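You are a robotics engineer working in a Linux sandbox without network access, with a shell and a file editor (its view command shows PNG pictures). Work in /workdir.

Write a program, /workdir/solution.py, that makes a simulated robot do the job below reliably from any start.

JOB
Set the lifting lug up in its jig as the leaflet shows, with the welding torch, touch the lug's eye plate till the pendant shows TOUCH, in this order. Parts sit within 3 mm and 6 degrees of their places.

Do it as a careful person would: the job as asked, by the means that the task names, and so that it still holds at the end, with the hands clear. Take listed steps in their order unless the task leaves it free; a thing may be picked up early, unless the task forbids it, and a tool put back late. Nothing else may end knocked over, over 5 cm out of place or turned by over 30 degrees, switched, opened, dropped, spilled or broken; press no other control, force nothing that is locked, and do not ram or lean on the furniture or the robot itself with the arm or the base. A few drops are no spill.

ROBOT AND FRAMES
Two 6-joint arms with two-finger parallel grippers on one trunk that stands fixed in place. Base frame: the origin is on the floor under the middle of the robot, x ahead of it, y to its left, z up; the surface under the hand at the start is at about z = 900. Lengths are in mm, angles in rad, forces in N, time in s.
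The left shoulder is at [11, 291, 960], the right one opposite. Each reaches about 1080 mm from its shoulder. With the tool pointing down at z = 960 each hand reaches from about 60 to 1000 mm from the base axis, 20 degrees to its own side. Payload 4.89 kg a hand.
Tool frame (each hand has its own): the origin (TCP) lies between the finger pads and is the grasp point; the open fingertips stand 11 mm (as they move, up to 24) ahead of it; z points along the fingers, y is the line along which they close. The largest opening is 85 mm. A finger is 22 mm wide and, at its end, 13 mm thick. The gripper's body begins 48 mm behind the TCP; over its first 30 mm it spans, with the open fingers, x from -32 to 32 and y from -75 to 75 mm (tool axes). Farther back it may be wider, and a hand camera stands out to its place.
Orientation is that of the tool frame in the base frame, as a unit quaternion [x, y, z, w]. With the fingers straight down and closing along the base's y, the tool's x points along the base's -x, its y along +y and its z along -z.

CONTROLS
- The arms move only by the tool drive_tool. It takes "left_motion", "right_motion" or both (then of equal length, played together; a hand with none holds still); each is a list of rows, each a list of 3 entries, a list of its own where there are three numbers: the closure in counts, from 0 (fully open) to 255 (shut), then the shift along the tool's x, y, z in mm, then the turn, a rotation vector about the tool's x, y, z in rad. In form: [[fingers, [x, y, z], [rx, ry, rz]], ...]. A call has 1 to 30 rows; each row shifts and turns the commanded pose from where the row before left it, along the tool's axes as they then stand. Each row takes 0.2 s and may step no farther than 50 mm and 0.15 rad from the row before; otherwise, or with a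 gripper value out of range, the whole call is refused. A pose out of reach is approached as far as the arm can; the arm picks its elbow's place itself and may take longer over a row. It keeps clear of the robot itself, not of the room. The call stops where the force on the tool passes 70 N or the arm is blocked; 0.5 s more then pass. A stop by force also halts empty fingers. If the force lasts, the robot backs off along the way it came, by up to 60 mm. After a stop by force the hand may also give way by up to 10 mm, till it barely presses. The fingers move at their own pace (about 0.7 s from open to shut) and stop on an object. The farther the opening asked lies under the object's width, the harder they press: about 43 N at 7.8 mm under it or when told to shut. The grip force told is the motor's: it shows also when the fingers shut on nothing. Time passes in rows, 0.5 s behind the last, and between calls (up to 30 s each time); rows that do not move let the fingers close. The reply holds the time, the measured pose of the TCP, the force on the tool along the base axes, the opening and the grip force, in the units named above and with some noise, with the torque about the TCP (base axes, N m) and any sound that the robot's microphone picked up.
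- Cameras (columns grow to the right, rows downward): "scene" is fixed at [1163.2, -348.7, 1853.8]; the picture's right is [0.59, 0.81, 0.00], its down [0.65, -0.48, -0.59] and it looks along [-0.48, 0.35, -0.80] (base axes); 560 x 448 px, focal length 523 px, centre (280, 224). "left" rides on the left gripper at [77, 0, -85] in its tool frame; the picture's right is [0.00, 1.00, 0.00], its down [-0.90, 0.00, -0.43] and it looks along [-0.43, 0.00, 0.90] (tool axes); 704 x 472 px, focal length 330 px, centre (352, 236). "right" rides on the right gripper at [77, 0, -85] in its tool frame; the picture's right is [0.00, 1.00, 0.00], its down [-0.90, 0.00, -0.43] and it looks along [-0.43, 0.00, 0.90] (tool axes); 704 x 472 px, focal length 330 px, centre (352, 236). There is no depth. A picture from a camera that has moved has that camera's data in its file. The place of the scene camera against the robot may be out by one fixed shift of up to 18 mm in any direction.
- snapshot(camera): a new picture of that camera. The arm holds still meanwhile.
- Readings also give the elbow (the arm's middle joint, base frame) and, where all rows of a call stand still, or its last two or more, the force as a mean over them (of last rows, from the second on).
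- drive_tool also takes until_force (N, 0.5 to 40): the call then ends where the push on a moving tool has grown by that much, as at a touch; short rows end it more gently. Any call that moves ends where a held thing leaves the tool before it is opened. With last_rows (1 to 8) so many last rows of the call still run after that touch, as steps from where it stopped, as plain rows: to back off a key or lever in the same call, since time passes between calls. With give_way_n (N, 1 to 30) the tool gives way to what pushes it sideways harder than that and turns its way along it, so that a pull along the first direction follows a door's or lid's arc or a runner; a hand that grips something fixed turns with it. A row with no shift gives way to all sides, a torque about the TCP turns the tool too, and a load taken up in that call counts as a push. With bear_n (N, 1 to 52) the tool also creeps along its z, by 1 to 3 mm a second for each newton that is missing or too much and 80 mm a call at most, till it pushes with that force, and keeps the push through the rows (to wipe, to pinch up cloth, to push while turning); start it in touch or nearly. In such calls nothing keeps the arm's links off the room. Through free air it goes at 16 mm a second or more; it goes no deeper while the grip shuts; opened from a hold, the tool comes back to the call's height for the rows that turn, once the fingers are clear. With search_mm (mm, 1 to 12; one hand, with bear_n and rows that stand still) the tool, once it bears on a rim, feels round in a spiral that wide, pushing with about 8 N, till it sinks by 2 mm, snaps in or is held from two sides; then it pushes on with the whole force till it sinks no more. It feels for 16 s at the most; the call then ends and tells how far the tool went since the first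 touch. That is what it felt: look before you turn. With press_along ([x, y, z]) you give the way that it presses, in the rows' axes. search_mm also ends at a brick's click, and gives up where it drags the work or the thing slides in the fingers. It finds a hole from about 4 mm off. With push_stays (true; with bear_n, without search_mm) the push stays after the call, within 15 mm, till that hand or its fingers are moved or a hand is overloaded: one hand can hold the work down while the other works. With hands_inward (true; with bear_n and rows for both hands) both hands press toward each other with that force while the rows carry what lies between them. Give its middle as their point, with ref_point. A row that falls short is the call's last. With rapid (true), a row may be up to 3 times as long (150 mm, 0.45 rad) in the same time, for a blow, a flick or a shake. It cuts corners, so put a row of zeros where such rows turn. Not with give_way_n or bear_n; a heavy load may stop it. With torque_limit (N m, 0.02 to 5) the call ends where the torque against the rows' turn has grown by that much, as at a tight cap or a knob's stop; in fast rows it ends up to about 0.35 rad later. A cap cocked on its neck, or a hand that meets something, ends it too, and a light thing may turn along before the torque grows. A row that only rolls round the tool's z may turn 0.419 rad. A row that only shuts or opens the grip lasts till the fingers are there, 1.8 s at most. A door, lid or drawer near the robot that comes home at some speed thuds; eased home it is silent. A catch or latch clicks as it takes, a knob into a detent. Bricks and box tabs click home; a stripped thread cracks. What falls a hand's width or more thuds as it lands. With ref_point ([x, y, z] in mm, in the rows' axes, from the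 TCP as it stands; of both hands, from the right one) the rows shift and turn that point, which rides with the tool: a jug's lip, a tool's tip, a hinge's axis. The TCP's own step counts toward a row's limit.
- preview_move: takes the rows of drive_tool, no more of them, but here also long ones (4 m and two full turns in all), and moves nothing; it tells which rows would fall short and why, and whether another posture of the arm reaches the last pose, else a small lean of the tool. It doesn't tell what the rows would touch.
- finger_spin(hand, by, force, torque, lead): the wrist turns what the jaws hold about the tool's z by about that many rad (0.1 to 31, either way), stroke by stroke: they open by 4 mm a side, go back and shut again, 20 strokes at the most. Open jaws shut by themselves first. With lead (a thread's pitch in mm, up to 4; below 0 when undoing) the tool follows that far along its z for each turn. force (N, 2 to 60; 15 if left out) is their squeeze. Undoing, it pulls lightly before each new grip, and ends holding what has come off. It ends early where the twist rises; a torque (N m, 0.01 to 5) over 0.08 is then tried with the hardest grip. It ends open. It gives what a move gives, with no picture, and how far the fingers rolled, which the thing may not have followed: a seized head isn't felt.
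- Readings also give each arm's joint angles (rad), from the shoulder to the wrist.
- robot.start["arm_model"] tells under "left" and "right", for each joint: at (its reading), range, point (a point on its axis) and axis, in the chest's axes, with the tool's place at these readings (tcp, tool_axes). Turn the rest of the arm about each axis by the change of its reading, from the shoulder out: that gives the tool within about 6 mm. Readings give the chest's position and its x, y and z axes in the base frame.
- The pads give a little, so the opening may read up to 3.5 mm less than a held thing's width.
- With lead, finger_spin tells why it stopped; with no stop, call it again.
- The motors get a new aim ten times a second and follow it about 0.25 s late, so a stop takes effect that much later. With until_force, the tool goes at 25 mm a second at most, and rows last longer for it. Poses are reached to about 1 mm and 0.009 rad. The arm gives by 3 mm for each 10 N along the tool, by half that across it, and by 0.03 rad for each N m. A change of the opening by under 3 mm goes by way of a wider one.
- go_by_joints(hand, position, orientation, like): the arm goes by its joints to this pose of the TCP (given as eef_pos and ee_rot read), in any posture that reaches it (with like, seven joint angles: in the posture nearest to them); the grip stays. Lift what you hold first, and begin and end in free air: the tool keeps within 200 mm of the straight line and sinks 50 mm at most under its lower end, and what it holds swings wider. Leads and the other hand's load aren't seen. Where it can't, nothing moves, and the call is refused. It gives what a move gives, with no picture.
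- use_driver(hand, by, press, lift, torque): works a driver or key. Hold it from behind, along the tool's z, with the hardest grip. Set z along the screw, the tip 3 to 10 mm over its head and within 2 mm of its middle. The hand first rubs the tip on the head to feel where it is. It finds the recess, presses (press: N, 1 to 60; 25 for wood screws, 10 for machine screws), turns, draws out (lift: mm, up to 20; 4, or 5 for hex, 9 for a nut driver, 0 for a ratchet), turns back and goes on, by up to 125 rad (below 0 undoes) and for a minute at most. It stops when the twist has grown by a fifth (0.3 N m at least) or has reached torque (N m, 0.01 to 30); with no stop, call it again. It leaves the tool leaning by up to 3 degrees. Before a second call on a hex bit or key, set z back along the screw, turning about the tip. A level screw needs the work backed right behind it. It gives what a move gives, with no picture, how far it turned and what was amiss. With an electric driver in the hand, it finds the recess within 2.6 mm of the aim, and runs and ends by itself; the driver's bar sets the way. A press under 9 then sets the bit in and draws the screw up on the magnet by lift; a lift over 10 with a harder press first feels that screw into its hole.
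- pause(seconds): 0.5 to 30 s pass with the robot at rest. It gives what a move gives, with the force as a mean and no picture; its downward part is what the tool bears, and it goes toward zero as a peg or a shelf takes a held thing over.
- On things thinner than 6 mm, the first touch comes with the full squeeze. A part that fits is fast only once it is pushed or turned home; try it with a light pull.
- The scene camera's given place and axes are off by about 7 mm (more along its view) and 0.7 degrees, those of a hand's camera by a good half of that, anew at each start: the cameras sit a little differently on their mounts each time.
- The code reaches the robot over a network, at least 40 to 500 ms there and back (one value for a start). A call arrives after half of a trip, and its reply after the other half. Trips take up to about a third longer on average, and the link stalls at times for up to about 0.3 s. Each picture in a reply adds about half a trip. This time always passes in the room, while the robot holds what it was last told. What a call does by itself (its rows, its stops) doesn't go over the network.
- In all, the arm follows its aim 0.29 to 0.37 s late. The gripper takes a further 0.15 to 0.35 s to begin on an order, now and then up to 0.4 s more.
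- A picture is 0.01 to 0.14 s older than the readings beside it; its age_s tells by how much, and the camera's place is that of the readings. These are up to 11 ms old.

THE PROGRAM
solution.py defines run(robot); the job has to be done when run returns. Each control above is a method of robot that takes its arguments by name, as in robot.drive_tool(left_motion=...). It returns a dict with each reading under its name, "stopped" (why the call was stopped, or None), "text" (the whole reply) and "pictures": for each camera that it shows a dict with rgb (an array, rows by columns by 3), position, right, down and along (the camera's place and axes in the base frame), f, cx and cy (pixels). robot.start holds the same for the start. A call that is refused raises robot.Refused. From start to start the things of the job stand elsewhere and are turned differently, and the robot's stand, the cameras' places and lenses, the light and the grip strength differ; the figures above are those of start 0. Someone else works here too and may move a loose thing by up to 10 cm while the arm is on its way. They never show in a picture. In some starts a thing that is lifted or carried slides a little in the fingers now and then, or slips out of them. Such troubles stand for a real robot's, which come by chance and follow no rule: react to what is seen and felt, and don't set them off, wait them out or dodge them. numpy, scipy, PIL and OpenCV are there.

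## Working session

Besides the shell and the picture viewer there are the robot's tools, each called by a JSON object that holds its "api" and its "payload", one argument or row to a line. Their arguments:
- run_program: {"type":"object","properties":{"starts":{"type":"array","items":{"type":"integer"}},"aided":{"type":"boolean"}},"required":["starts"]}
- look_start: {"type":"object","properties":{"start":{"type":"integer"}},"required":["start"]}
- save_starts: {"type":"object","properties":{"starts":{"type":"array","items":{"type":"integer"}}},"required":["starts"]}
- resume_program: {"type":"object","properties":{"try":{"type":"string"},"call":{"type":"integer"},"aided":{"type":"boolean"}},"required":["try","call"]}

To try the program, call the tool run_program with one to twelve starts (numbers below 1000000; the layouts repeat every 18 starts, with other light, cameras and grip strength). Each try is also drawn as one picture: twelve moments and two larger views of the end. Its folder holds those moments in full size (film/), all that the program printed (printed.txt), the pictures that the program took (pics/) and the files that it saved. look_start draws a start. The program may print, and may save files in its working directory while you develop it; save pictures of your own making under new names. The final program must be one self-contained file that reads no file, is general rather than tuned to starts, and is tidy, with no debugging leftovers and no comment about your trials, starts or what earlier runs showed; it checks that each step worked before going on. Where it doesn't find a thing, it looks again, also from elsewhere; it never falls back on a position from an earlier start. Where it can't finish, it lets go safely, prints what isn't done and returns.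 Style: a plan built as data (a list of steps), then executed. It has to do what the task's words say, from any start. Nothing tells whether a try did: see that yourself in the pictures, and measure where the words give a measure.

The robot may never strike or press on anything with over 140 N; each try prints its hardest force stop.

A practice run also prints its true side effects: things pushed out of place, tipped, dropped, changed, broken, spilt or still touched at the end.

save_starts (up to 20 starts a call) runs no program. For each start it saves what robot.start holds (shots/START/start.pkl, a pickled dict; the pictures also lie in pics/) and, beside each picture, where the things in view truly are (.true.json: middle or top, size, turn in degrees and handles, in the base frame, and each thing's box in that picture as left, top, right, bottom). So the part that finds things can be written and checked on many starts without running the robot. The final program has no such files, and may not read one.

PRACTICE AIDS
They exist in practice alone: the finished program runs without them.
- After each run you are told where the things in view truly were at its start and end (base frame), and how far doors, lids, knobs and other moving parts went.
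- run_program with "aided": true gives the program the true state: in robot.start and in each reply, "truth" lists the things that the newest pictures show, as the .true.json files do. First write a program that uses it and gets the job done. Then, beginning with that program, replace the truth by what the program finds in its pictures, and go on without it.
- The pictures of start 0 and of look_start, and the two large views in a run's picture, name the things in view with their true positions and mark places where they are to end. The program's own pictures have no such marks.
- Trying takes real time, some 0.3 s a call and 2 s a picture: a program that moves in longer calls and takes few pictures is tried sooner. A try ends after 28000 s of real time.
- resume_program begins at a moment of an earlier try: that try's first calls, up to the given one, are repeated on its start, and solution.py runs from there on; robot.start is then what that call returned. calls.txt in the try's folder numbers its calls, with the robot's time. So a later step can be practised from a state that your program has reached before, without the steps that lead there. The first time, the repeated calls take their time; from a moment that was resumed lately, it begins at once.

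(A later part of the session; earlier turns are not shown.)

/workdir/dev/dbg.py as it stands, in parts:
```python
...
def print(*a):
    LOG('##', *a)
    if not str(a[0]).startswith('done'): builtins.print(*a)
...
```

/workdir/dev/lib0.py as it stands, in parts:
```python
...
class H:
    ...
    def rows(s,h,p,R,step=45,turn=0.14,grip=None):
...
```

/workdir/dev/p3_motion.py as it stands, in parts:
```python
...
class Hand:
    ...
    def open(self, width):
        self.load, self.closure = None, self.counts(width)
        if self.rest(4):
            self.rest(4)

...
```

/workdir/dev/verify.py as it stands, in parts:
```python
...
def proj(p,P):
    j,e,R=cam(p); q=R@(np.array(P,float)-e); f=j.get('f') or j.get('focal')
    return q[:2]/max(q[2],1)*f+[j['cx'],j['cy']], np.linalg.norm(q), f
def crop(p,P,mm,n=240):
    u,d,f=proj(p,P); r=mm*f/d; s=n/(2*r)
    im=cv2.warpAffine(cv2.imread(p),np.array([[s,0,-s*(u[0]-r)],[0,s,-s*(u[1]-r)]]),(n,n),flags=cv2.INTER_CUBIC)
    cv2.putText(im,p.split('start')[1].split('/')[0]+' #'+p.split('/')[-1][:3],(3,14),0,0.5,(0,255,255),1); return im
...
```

{"api": "run_program", "payload": {
  "starts": [533,534,535,536]
}}

```text
start 533: the program ran to its end; ended at 904 s after 336 calls; force stops 1, the hardest at 70 N; side effects: none; picture: runs/046_start533/film.png
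truly, at the start (base frame, mm): lug jig middle [485.0, 115.0, 946.0], turned -90.0 degrees; slotted pad middle [404.0, -60.0, 918.0], turned -89.0 degrees; eye plate middle [533.0, -205.0, 949.0], turned -90.0 degrees; gusset middle [533.0, -52.0, 929.0], turned 0.0 degrees; gusset middle [533.0, -112.0, 929.0], turned 0.0 degrees; locating pin middle [461.0, -214.0, 930.0], turned -90.0 degrees; welding torch middle [854.0, 188.0, 917.0], turned 118.0 degrees; arc enable button middle [632.0, -224.0, 961.0], slid to -0.0 (shut 0.0, open 2.0); clear button middle [633.0, -259.0, 963.0], slid to -0.0 (shut 0.0, open 2.0); voltage trim knob middle [672.0, -214.0, 971.0], turned to -0.0 degrees (shut -90.0, open 90.0); gas test button middle [635.0, -294.0, 961.0], slid to -0.0 (shut 0.0, open 2.0); parts board middle [485.0, -150.0, 915.0], turned -90.0 degrees; wire jog button middle [636.0, -329.0, 961.0], slid to -0.0 (shut 0.0, open 2.0); pendant power switch middle [712.0, -214.0, 964.0], turned to 12.0 degrees (shut -12.0, open 12.0); control pendant middle [681.0, -275.0, 933.0], turned -88.0 degrees; jog direction switch middle [677.0, -330.0, 964.0], turned to -12.0 degrees (shut -12.0, open 12.0)
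truly, at the end (base frame, mm): lug jig middle [486.0, 115.0, 946.0], turned -90.0 degrees; slotted pad middle [476.0, 115.0, 920.0], turned 90.0 degrees; eye plate middle [476.0, 115.0, 955.0], turned -90.0 degrees; gusset middle [461.0, 115.0, 936.0], turned 180.0 degrees; gusset middle [491.0, 115.0, 936.0], turned 0.0 degrees; locating pin middle [501.0, 115.0, 972.0], turned -90.0 degrees; welding torch middle [848.0, 188.0, 917.0], turned 112.0 degrees; parts board middle [489.0, -151.0, 915.0], turned -91.0 degrees; clear button middle [633.0, -259.0, 963.0], slid to -0.0 (shut 0.0, open 2.0); arc enable button middle [632.0, -224.0, 961.0], slid to -0.0 (shut 0.0, open 2.0); gas test button middle [635.0, -294.0, 961.0], slid to -0.0 (shut 0.0, open 2.0); wire jog button middle [636.0, -329.0, 961.0], slid to -0.0 (shut 0.0, open 2.0); voltage trim knob middle [672.0, -214.0, 971.0], turned to -0.0 degrees (shut -90.0, open 90.0); jog direction switch middle [677.0, -330.0, 964.0], turned to -12.0 degrees (shut -12.0, open 12.0); leaflet middle [485.0, 455.0, 1033.0], turned -90.0 degrees; control pendant middle [681.0, -275.0, 933.0], turned -88.0 degrees
truly, parts that move: arc enable button slides from 0 (shut) to 2 (open) mm: -0 at the start, -0 to -0 on the way, -0 at the end; clear button slides from 0 (shut) to 2 (open) mm: -0 at the start, -0 to -0 on the way, -0 at the end; voltage trim knob turns from -90 (shut) to 90 (open) degrees: -0 at the start, -0 to -0 on the way, -0 at the end; gas test button slides from 0 (shut) to 2 (open) mm: -0 at the start, -0 to -0 on the way, -0 at the end; wire jog button slides from 0 (shut) to 2 (open) mm: -0 at the start, -0 to -0 on the way, -0 at the end; pendant power switch turns from -12 (shut) to 12 (open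) degrees: 12 at the start, 12 to 12 on the way, 12 at the end; jog direction switch turns from -12 (shut) to 12 (open) degrees: -12 at the start, -12 to -12 on the way, -12 at the end; emergency stop button slides from 0 (shut) to 5 (open) mm: 0 at the start, 0 to 0 on the way, 0 at the end
trouble (set the pad on the dowels): the right hand did not catch hold
trouble (set the pad on the dowels): the right hand did not catch hold
done

start 534: the program ran to its end; ended at 749 s after 321 calls; force stops 0; side effects: none; picture: runs/046_start534/film.png
truly, at the start (base frame, mm): lug jig middle [528.0, 105.0, 946.0], turned 71.0 degrees; slotted pad middle [498.0, -111.0, 920.0], turned -105.0 degrees; eye plate middle [583.0, -205.0, 949.0], turned -90.0 degrees; gusset middle [583.0, -52.0, 929.0], turned 0.0 degrees; gusset middle [583.0, -112.0, 929.0], turned 0.0 degrees; locating pin middle [511.0, -214.0, 930.0], turned -90.0 degrees; welding torch middle [904.0, 188.0, 917.0], turned 118.0 degrees; leaflet middle [534.0, 455.0, 1033.0], turned -90.0 degrees; parts board middle [535.0, -150.0, 915.0], turned -90.0 degrees; steel base plate middle [690.0, 253.0, 905.0], turned -90.0 degrees; upright steel tab middle [732.0, 245.0, 929.0], turned -90.0 degrees; arc enable button middle [682.0, -224.0, 961.0], slid to -0.0 (shut 0.0, open 2.0); short stop pin middle [679.0, 370.0, 910.0], turned -90.0 degrees; clear button middle [683.0, -259.0, 963.0], slid to -0.0 (shut 0.0, open 2.0); red welding magnet middle [780.0, 282.0, 943.0], turned 0.0 degrees; voltage trim knob middle [722.0, -214.0, 971.0], turned to -0.0 degrees (shut -90.0, open 90.0)
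truly, at the end (base frame, mm): lug jig middle [528.0, 105.0, 946.0], turned 71.0 degrees; slotted pad middle [537.0, 102.0, 920.0], turned 71.0 degrees; eye plate middle [537.0, 103.0, 955.0], turned 71.0 degrees; gusset middle [551.0, 97.0, 936.0], turned -19.0 degrees; gusset middle [522.0, 107.0, 936.0], turned 161.0 degrees; locating pin middle [513.0, 111.0, 972.0], turned 71.0 degrees; welding torch middle [900.0, 188.0, 917.0], turned 112.0 degrees; parts board middle [536.0, -150.0, 915.0], turned -90.0 degrees; clear button middle [683.0, -259.0, 963.0], slid to -0.0 (shut 0.0, open 2.0); arc enable button middle [682.0, -224.0, 961.0], slid to -0.0 (shut 0.0, open 2.0); gas test button middle [685.0, -294.0, 961.0], slid to -0.0 (shut 0.0, open 2.0); wire jog button middle [686.0, -329.0, 961.0], slid to -0.0 (shut 0.0, open 2.0); voltage trim knob middle [722.0, -214.0, 971.0], turned to -0.0 degrees (shut -90.0, open 90.0); leaflet middle [534.0, 455.0, 1033.0], turned -90.0 degrees; jog direction switch middle [727.0, -330.0, 964.0], turned to -12.0 degrees (shut -12.0, open 12.0)
truly, parts that move: arc enable button slides from 0 (shut) to 2 (open) mm: -0 at the start, -0 to -0 on the way, -0 at the end; clear button slides from 0 (shut) to 2 (open) mm: -0 at the start, -0 to -0 on the way, -0 at the end; voltage trim knob turns from -90 (shut) to 90 (open) degrees: -0 at the start, -0 to -0 on the way, -0 at the end; gas test button slides from 0 (shut) to 2 (open) mm: -0 at the start, -0 to -0 on the way, -0 at the end; wire jog button slides from 0 (shut) to 2 (open) mm: -0 at the start, -0 to -0 on the way, -0 at the end; pendant power switch turns from -12 (shut) to 12 (open) degrees: 12 at the start, 12 to 12 on the way, 12 at the end; jog direction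 switch turns from -12 (shut) to 12 (open) degrees: -12 at the start, -12 to -12 on the way, -12 at the end; emergency stop button slides from 0 (shut) to 5 (open) mm: 0 at the start, 0 to 0 on the way, 0 at the end
trouble (stand a gusset on the other side): the outer gusset did not go in
done

start 535: the program ran to its end; ended at 639 s after 269 calls; force stops 0; side effects: none; picture: runs/046_start535/film.png
truly, at the start (base frame, mm): lug jig middle [386.0, 113.0, 946.0], turned -179.0 degrees; slotted pad middle [540.0, 99.0, 904.0], turned 158.0 degrees; eye plate middle [483.0, -155.0, 949.0], turned -90.0 degrees; gusset middle [483.0, -2.0, 929.0], turned 0.0 degrees; gusset middle [483.0, -62.0, 929.0], turned 0.0 degrees; locating pin middle [411.0, -165.0, 930.0], turned -90.0 degrees; welding torch middle [804.0, 238.0, 917.0], turned 118.0 degrees; upright steel tab middle [632.0, 295.0, 929.0], turned -90.0 degrees; steel base plate middle [591.0, 303.0, 905.0], turned -90.0 degrees; red welding magnet middle [680.0, 332.0, 943.0], turned 0.0 degrees; short stop pin middle [579.0, 420.0, 910.0], turned -90.0 degrees; leaflet middle [435.0, 505.0, 1033.0], turned -90.0 degrees; torch nozzle middle [737.0, 96.0, 917.0], turned 118.0 degrees; parts board middle [435.0, -100.0, 915.0], turned -90.0 degrees; arc enable button middle [582.0, -174.0, 961.0], slid to -0.0 (shut 0.0, open 2.0); clear button middle [583.0, -209.0, 963.0], slid to -0.0 (shut 0.0, open 2.0)
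truly, at the end (base frame, mm): lug jig middle [386.0, 113.0, 946.0], turned -179.0 degrees; slotted pad middle [386.0, 123.0, 920.0], turned 1.0 degrees; eye plate middle [386.0, 123.0, 955.0], turned -179.0 degrees; gusset middle [387.0, 108.0, 936.0], turned -89.0 degrees; locating pin middle [387.0, 98.0, 972.0], turned -179.0 degrees; welding torch middle [798.0, 238.0, 917.0], turned 111.0 degrees; gas test button middle [585.0, -244.0, 961.0], slid to -0.0 (shut 0.0, open 2.0); clear button middle [583.0, -209.0, 963.0], slid to -0.0 (shut 0.0, open 2.0); wire jog button middle [586.0, -279.0, 961.0], slid to -0.0 (shut 0.0, open 2.0); arc enable button middle [582.0, -174.0, 961.0], slid to -0.0 (shut 0.0, open 2.0); jog direction switch middle [627.0, -281.0, 964.0], turned to -12.0 degrees (shut -12.0, open 12.0); voltage trim knob middle [622.0, -164.0, 971.0], turned to -0.0 degrees (shut -90.0, open 90.0); parts board middle [435.0, -100.0, 915.0], turned -90.0 degrees; emergency stop button middle [662.0, -279.0, 979.0], slid to 0.0 (shut 0.0, open 5.0); leaflet middle [435.0, 505.0, 1033.0], turned -90.0 degrees; control pendant middle [631.0, -225.0, 933.0], turned -88.0 degrees
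truly, parts that move: arc enable button slides from 0 (shut) to 2 (open) mm: -0 at the start, -0 to -0 on the way, -0 at the end; clear button slides from 0 (shut) to 2 (open) mm: -0 at the start, -0 to -0 on the way, -0 at the end; voltage trim knob turns from -90 (shut) to 90 (open) degrees: -0 at the start, -0 to -0 on the way, -0 at the end; gas test button slides from 0 (shut) to 2 (open) mm: -0 at the start, -0 to -0 on the way, -0 at the end; wire jog button slides from 0 (shut) to 2 (open) mm: -0 at the start, -0 to -0 on the way, -0 at the end; pendant power switch turns from -12 (shut) to 12 (open) degrees: 12 at the start, 12 to 12 on the way, 12 at the end; emergency stop button slides from 0 (shut) to 5 (open) mm: 0 at the start, 0 to 0 on the way, 0 at the end; jog direction switch turns from -12 (shut) to 12 (open) degrees: -12 at the start, -12 to -12 on the way, -12 at the end
done

start 536: the program ran to its end; ended at 690 s after 275 calls; force stops 0; side effects: none; picture: runs/046_start536/film.png
truly, at the start (base frame, mm): lug jig middle [552.0, 113.0, 946.0], turned 132.0 degrees; slotted pad middle [550.0, -124.0, 918.0], turned 41.0 degrees; eye plate middle [633.0, -205.0, 949.0], turned -90.0 degrees; gusset middle [633.0, -52.0, 929.0], turned 0.0 degrees; gusset middle [633.0, -112.0, 929.0], turned 0.0 degrees; locating pin middle [561.0, -215.0, 930.0], turned -90.0 degrees; welding torch middle [954.0, 188.0, 917.0], turned 118.0 degrees; leaflet middle [585.0, 455.0, 1033.0], turned -90.0 degrees; parts board middle [585.0, -150.0, 915.0], turned -90.0 degrees; clear button middle [733.0, -259.0, 963.0], slid to -0.0 (shut 0.0, open 2.0); arc enable button middle [732.0, -224.0, 961.0], slid to -0.0 (shut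 0.0, open 2.0); gas test button middle [735.0, -294.0, 961.0], slid to -0.0 (shut 0.0, open 2.0); wire jog button middle [736.0, -329.0, 961.0], slid to -0.0 (shut 0.0, open 2.0); voltage trim knob middle [772.0, -214.0, 971.0], turned to -0.0 degrees (shut -90.0, open 90.0); jog direction switch middle [777.0, -331.0, 964.0], turned to -12.0 degrees (shut -12.0, open 12.0); control pendant middle [781.0, -275.0, 933.0], turned -88.0 degrees
truly, at the end (base frame, mm): lug jig middle [552.0, 113.0, 946.0], turned 132.0 degrees; slotted pad middle [559.0, 120.0, 920.0], turned 132.0 degrees; eye plate middle [559.0, 120.0, 955.0], turned 132.0 degrees; gusset middle [570.0, 130.0, 936.0], turned 42.0 degrees; locating pin middle [541.0, 103.0, 972.0], turned 132.0 degrees; welding torch middle [953.0, 189.0, 917.0], turned 111.0 degrees; parts board middle [585.0, -150.0, 915.0], turned -90.0 degrees; clear button middle [733.0, -259.0, 963.0], slid to -0.0 (shut 0.0, open 2.0); arc enable button middle [732.0, -224.0, 961.0], slid to -0.0 (shut 0.0, open 2.0); gas test button middle [735.0, -294.0, 961.0], slid to -0.0 (shut 0.0, open 2.0)
truly, parts that move: clear button slides from 0 (shut) to 2 (open) mm: -0 at the start, -0 to -0 on the way, -0 at the end; arc enable button slides from 0 (shut) to 2 (open) mm: -0 at the start, -0 to -0 on the way, -0 at the end; gas test button slides from 0 (shut) to 2 (open) mm: -0 at the start, -0 to -0 on the way, -0 at the end; wire jog button slides from 0 (shut) to 2 (open) mm: -0 at the start, -0 to -0 on the way, -0 at the end; voltage trim knob turns from -90 (shut) to 90 (open) degrees: -0 at the start, -0 to -0 on the way, -0 at the end; jog direction switch turns from -12 (shut) to 12 (open) degrees: -12 at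 the start, -12 to -12 on the way, -12 at the end; pendant power switch turns from -12 (shut) to 12 (open) degrees: 12 at the start, 12 to 12 on the way, 12 at the end; emergency stop button slides from 0 (shut) to 5 (open) mm: 0 at the start, 0 to 0 on the way, 0 at the end
done
```

```bash
cd /workdir; cat dev/verify.py; ls runs/046_start533 runs/046_start533/pics | head -30; for s in 533 534 535 536; do echo == $s; cat runs/046_start$s/printed.txt | tail -8; done
```

```text
import sys,glob,json,numpy as np,cv2
# verify.py run out start:lugx,lugy,pendx,pendy ...
run,out=sys.argv[1:3]; rows=[]
def cam(p):
    j=json.load(open(p[:-4]+'.json')); g=lambda *ks:next(np.array(j[k],float) for k in ks if k in j)
    return j,g('position'),np.array([g('right'),g('down'),g('along')])
def proj(p,P):
    j,e,R=cam(p); q=R@(np.array(P,float)-e); f=j.get('f') or j.get('focal')
    return q[:2]/max(q[2],1)*f+[j['cx'],j['cy']], np.linalg.norm(q), f
def crop(p,P,mm,n=240):
    u,d,f=proj(p,P); r=mm*f/d; s=n/(2*r)
    im=cv2.warpAffine(cv2.imread(p),np.array([[s,0,-s*(u[0]-r)],[0,s,-s*(u[1]-r)]]),(n,n),flags=cv2.INTER_CUBIC)
    cv2.putText(im,p.split('start')[1].split('/')[0]+' #'+p.split('/')[-1][:3],(3,14),0,0.5,(0,255,255),1); return im
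for a in sys.argv[3:]:
    s,v=a.split(':'); lx,ly,px,py=map(float,v.split(','))
    pics=sorted(glob.glob(f'runs/{run}_start{s}/pics/*_right.png'))
    near=lambda P,D:[p for p in pics if proj(p,P)[1]<D and np.abs(proj(p,P)[0]-[352,200]).max()<110]
    L,P=(lx,ly,940),(px,py,967)
    pend=near(P,240)[-1]
    rows.append(np.hstack([crop(p,L,55) for p in near(L,330)[-2:]]+[crop(pend,P,55)]))
while len(rows)%2: rows.append(rows[0]*0)
h=len(rows)//2
cv2.imwrite(out,np.hstack([np.vstack(rows[:h]),np.vstack(rows[h:])]))
runs/046_start533:
calls.txt
film
film.png
pics
printed.txt
solution.py

runs/046_start533/pics:
000_left.json
000_left.png
000_right.json
000_right.png
000_scene.json
000_scene.png
003_left.json
003_left.png
007_right.json
007_right.png
010_right.json
010_right.png
012_right.json
012_right.png
016_right.json
016_right.png
019_right.json
019_right.png
021_right.json
021_right.png
025_right.json
== 533
trouble (set the pad on the dowels): the right hand did not catch hold
trouble (set the pad on the dowels): the right hand did not catch hold
done
== 534
trouble (stand a gusset on the other side): the outer gusset did not go in
done
== 535
done
== 536
done
```

```bash
cd /workdir; python3 dev/verify.py 045 dev/ver045a.png 527:575,65,781,-325 528:554,158,731,-225 529:470,49,681,-375; python3 dev/verify.py 045 dev/ver045b.png 530:525,115,731,-275 531:527,129,731,-275 532:401,-11,631,-375; python3 dev/verify.py 045 dev/ver045c.png 519:438,111,631,-275 524:575,15,781,-375; python3 dev/verify.py 046 dev/ver046.png 533:476,115,681,-275 534:537,102,731,-275 535:386,123,631,-225 536:559,120,781,-275; ls -la dev/ver04*.png
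```

```text
-rw-r--r-- 1 agent agent 2014814 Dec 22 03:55 dev/ver043.png
-rw-r--r-- 1 agent agent 1587603 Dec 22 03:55 dev/ver043b.png
-rw-r--r-- 1 agent agent  753192 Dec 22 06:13 dev/ver045a.png
-rw-r--r-- 1 agent agent  768071 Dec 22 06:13 dev/ver045b.png
-rw-r--r-- 1 agent agent  517864 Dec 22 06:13 dev/ver045c.png
-rw-r--r-- 1 agent agent  950603 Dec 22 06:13 dev/ver046.png
```

View /workdir/dev/ver045a.png

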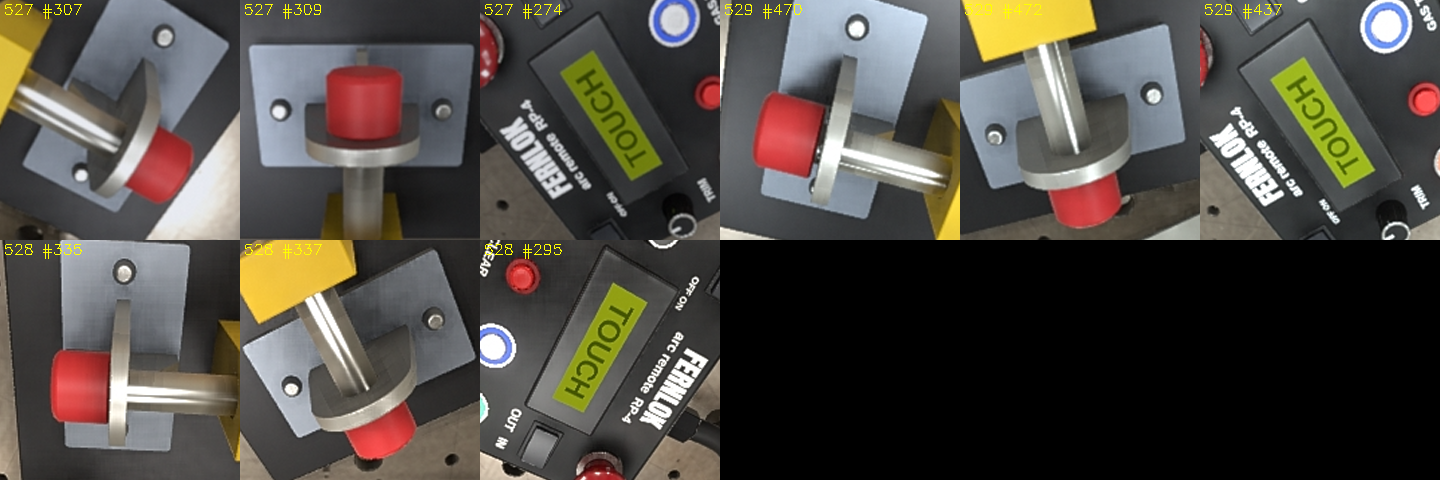

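View /workdir/dev/ver045b.png

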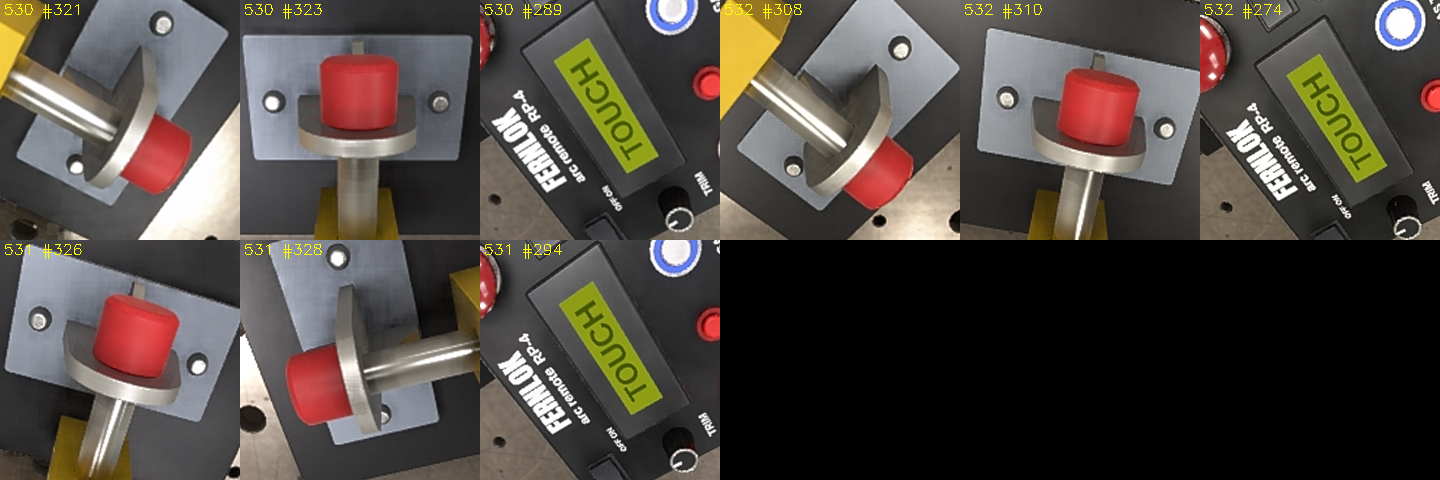

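View /workdir/dev/ver045c.png

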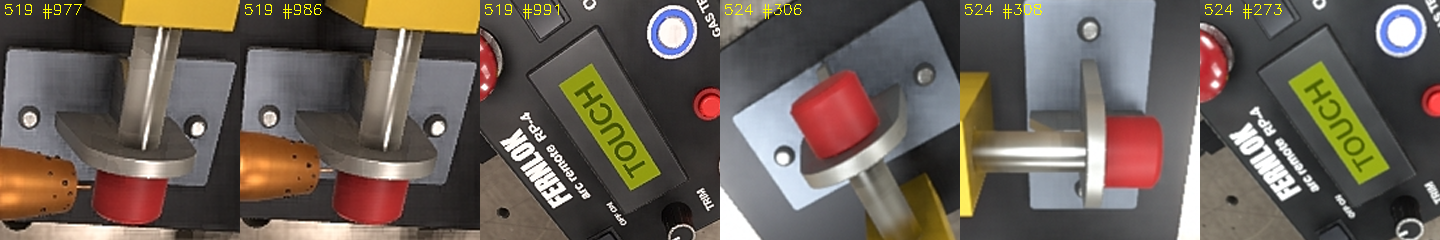

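View /workdir/dev/ver046.png

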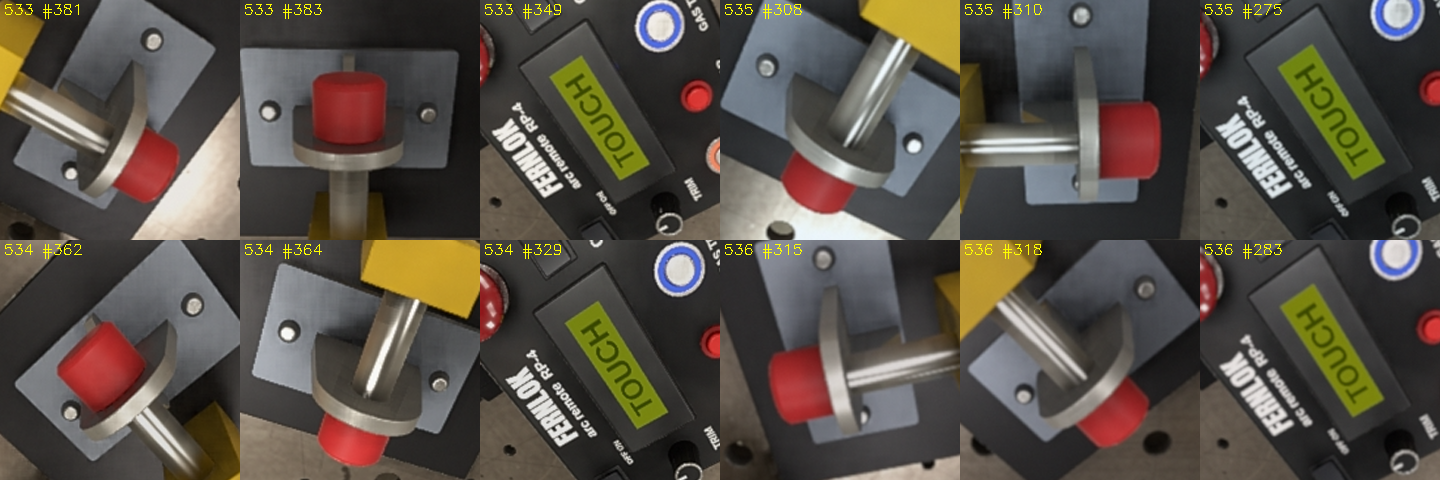

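```bash
cd /workdir; cat > dev/verify2.py <<'E'
import sys,glob,json,numpy as np,cv2
exec(open('dev/verify.py').read().split("for a in sys.argv[3:]")[0].replace("run,out=sys.argv[1:3]; ",""))
for run,s,lx,ly in [('045',531,527,129),('045',532,401,-11),('046',535,386,123),('046',536,559,120)]:
    pics=sorted(glob.glob(f'runs/{run}_start{s}/pics/*.png'))
    pics=[p for p in pics if 'scene' not in p]
    L=(lx,ly,935)
    near=[p for p in pics if proj(p,L)[1]<330 and np.abs(proj(p,L)[0]-[352,220]).max()<190]
    def red(p):
        im=crop(p,L,50).astype(int); return ((im[...,2]>140)&(im[...,1]<70)&(im[...,0]<80)).mean()
    first=next(i for i,p in enumerate(near) if red(p)>0.02 and i>5)
    sel=near[max(0,first-3):first]+near[-3:]
    rows.append(np.hstack([crop(p,L,45,260) for p in sel]))
cv2.imwrite('dev/ver_gussets.png',np.vstack(rows))
E
python3 dev/verify2.py; grep -n -i "force\|stop" runs/046_start533/calls.txt | grep -v until_force | head; sed -n 1,70p runs/046_start533/calls.txt | cut -c1-200
```

```text
1 2.0 s drive_tool
2 4.3 s drive_tool
3 4.7 s snapshot
4 8.7 s drive_tool
5 11.1 s drive_tool
6 11.5 s snapshot
7 15.0 s drive_tool
8 15.4 s snapshot
9 20.0 s drive_tool
10 20.4 s snapshot
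11 43.1 s drive_tool
12 43.5 s snapshot
13 49.4 s drive_tool
14 49.8 s snapshot
15 54.4 s drive_tool
16 54.8 s snapshot
17 60.9 s drive_tool
18 61.3 s snapshot
19 65.8 s drive_tool
20 66.2 s snapshot
21 78.4 s drive_tool
22 80.3 s drive_tool
23 80.7 s snapshot
24 83.0 s drive_tool
25 84.7 s drive_tool
26 86.5 s drive_tool
27 89.2 s drive_tool
28 90.9 s drive_tool
29 92.7 s drive_tool
30 94.4 s drive_tool
31 96.1 s drive_tool
32 97.9 s drive_tool
33 100.6 s drive_tool
34 102.6 s drive_tool
35 106.2 s drive_tool
36 106.6 s snapshot
37 112.7 s drive_tool
38 113.1 s snapshot
39 117.7 s drive_tool
40 118.1 s snapshot
41 125.4 s drive_tool
42 125.8 s snapshot
43 131.7 s drive_tool
44 132.1 s snapshot
45 135.5 s drive_tool
46 135.9 s snapshot
47 137.9 s drive_tool
48 139.7 s drive_tool
49 141.4 s drive_tool
50 144.2 s drive_tool
51 145.9 s drive_tool
52 147.6 s drive_tool
53 149.3 s drive_tool
54 151.1 s drive_tool
55 153.2 s drive_tool
56 156.1 s drive_tool
57 158.0 s drive_tool
58 161.4 s drive_tool
59 161.8 s snapshot
60 167.7 s drive_tool
61 168.1 s snapshot
62 172.3 s drive_tool
63 172.7 s snapshot
64 179.0 s drive_tool
65 179.4 s snapshot
66 185.0 s drive_tool
67 185.4 s snapshot
68 190.0 s drive_tool
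69 190.4 s snapshot
70 192.4 s drive_tool
```

View /workdir/dev/ver_gussets.png

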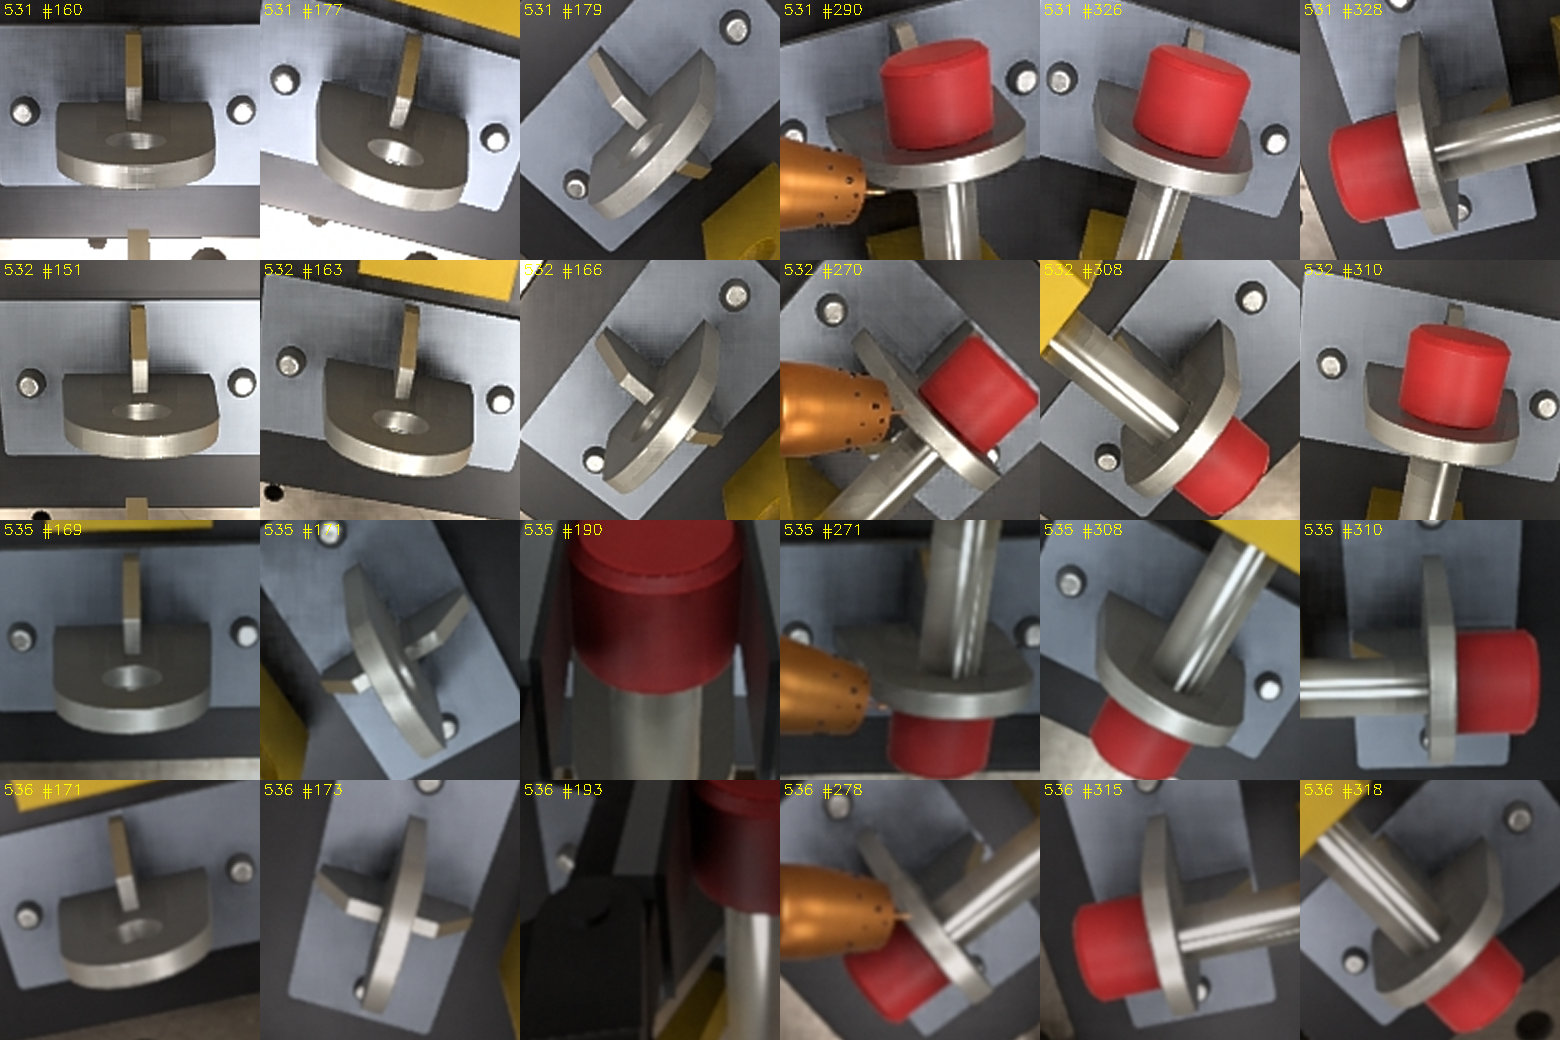

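View /workdir/runs/046_start533/film.png

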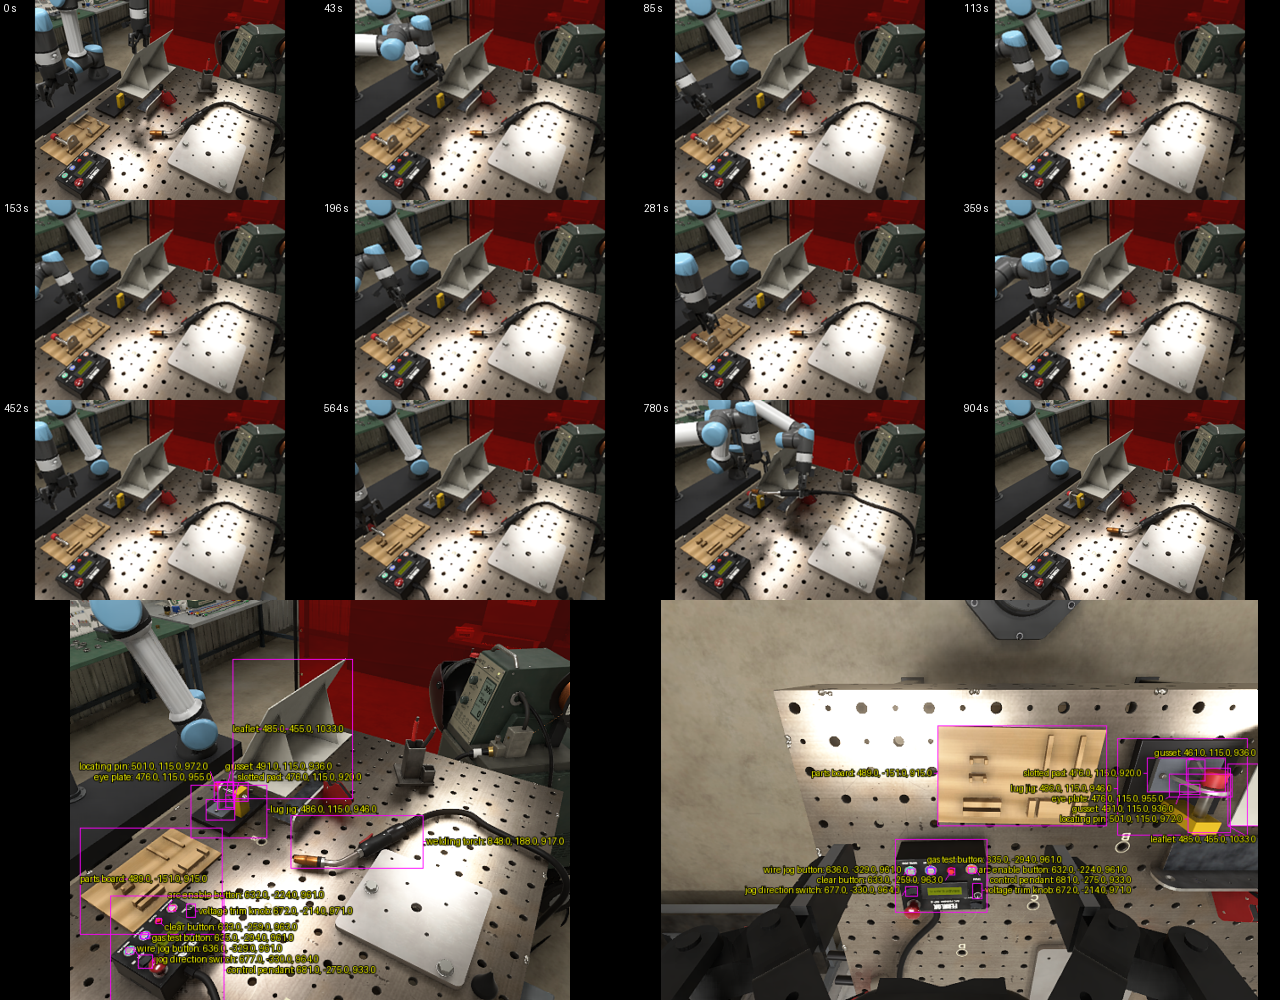

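```bash
cd /workdir; cat > dev/verify3.py <<'E'
import sys,glob,json,numpy as np,cv2
exec(open('dev/verify.py').read().split("for a in sys.argv[3:]")[0].replace("run,out=sys.argv[1:3]; ",""))
pics=[p for p in sorted(glob.glob('runs/046_start533/pics/*_right.png')) if int(p.split('/')[-1][:3])<130]
L=(404,-60,918)
near=[p for p in pics if proj(p,L)[1]<360 and np.abs(proj(p,L)[0]-[352,236]).max()<230]
print([p.split('/')[-1][:3] for p in near])
t=[crop(p,L,80,260) for p in near][:18]
while len(t)%6: t.append(t[0]*0)
cv2.imwrite('dev/ver_533.png',np.vstack([np.hstack(t[i:i+6]) for i in range(0,len(t),6)]))
E
python3 dev/verify3.py; sed -n 70,110p runs/046_start533/calls.txt | tr '\n' ';'
```

```text
['019', '021', '025', '027', '032', '049', '052', '054', '062', '077', '080', '083', '090', '106', '123', '128']
70 192.4 s drive_tool;71 194.2 s drive_tool;72 195.9 s drive_tool;73 198.6 s drive_tool;74 200.3 s drive_tool;75 202.1 s drive_tool;76 203.8 s drive_tool;77 205.5 s drive_tool;78 208.1 s drive_tool;79 210.4 s drive_tool;80 212.5 s drive_tool;81 219.3 s drive_tool;82 219.7 s snapshot;83 221.8 s drive_tool;84 225.6 s drive_tool;85 227.3 s drive_tool;86 229.8 s drive_tool;87 231.6 s drive_tool;88 233.9 s drive_tool;89 235.6 s drive_tool;90 238.1 s drive_tool;91 239.9 s drive_tool;92 243.0 s drive_tool;93 245.7 s drive_tool;94 248.5 s drive_tool;95 250.2 s drive_tool;96 253.7 s drive_tool;97 254.1 s snapshot;98 259.9 s drive_tool;99 260.3 s snapshot;100 265.1 s drive_tool;101 265.5 s snapshot;102 271.2 s drive_tool;103 271.6 s snapshot;104 280.3 s drive_tool;105 282.0 s drive_tool;106 282.4 s snapshot;107 284.4 s drive_tool;108 286.2 s drive_tool;109 287.9 s drive_tool;110 290.6 s drive_tool;
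```

View /workdir/dev/ver_533.png

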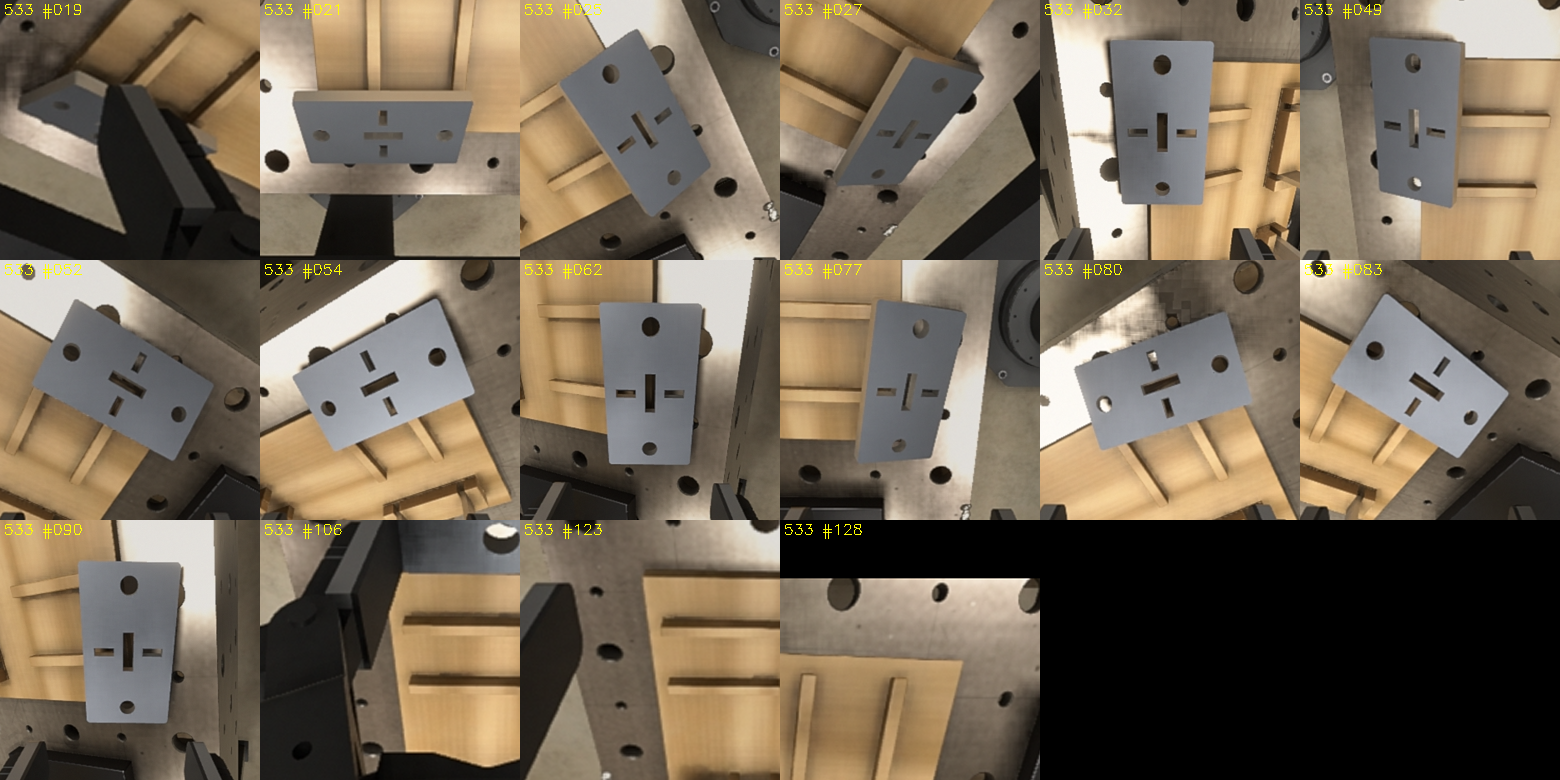

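```bash
cd /workdir; cmp solution.py runs/046_start536/solution.py && cmp solution.py runs/045_start527/solution.py && echo same; grep -n -i "open(\|truth\|imwrite\|pickle\|debug\|start [0-9]\|trial\|TODO" solution.py; for s in 519 524 527 528 529 530 531 532; do echo == $s; cat runs/045_start$s/printed.txt; done
```

```text
same
802:                self.open(self.load.width + 10)
889:    def open(self, width):
903:            self.open(opening)
1533:    cell.right.open(opening)
1717:        hand.open(8)
1841:    right.open(60)
1950:    left.open(85)
1959:    right.open(NECK_GRASP.opening)
2000:                hand.open(85)
== 519
trouble (stand a gusset between the eye plate and the post): the thing slipped out of the fingers
trouble (stand a gusset between the eye plate and the post): the thing slipped out of the fingers
trouble (stand a gusset between the eye plate and the post): the thing slipped out of the fingers
trouble (stand a gusset between the eye plate and the post): the thing slipped out of the fingers
trouble (stand a gusset on the other side): the right hand did not catch hold
trouble (push the pin through the eye plate and the post): the pin did not go in
trouble (push the pin through the eye plate and the post): the pin did not go in
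trouble (push the pin through the eye plate and the post): the pin did not go in
trouble (push the pin through the eye plate and the post): the pin did not go in
done
== 524
done
== 527
done
== 528
done
== 529
trouble (set the pad on the dowels): the thing slipped out of the fingers
trouble (push the pin through the eye plate and the post): the pin did not go in
done
== 530
done
== 531
done
== 532
done
```

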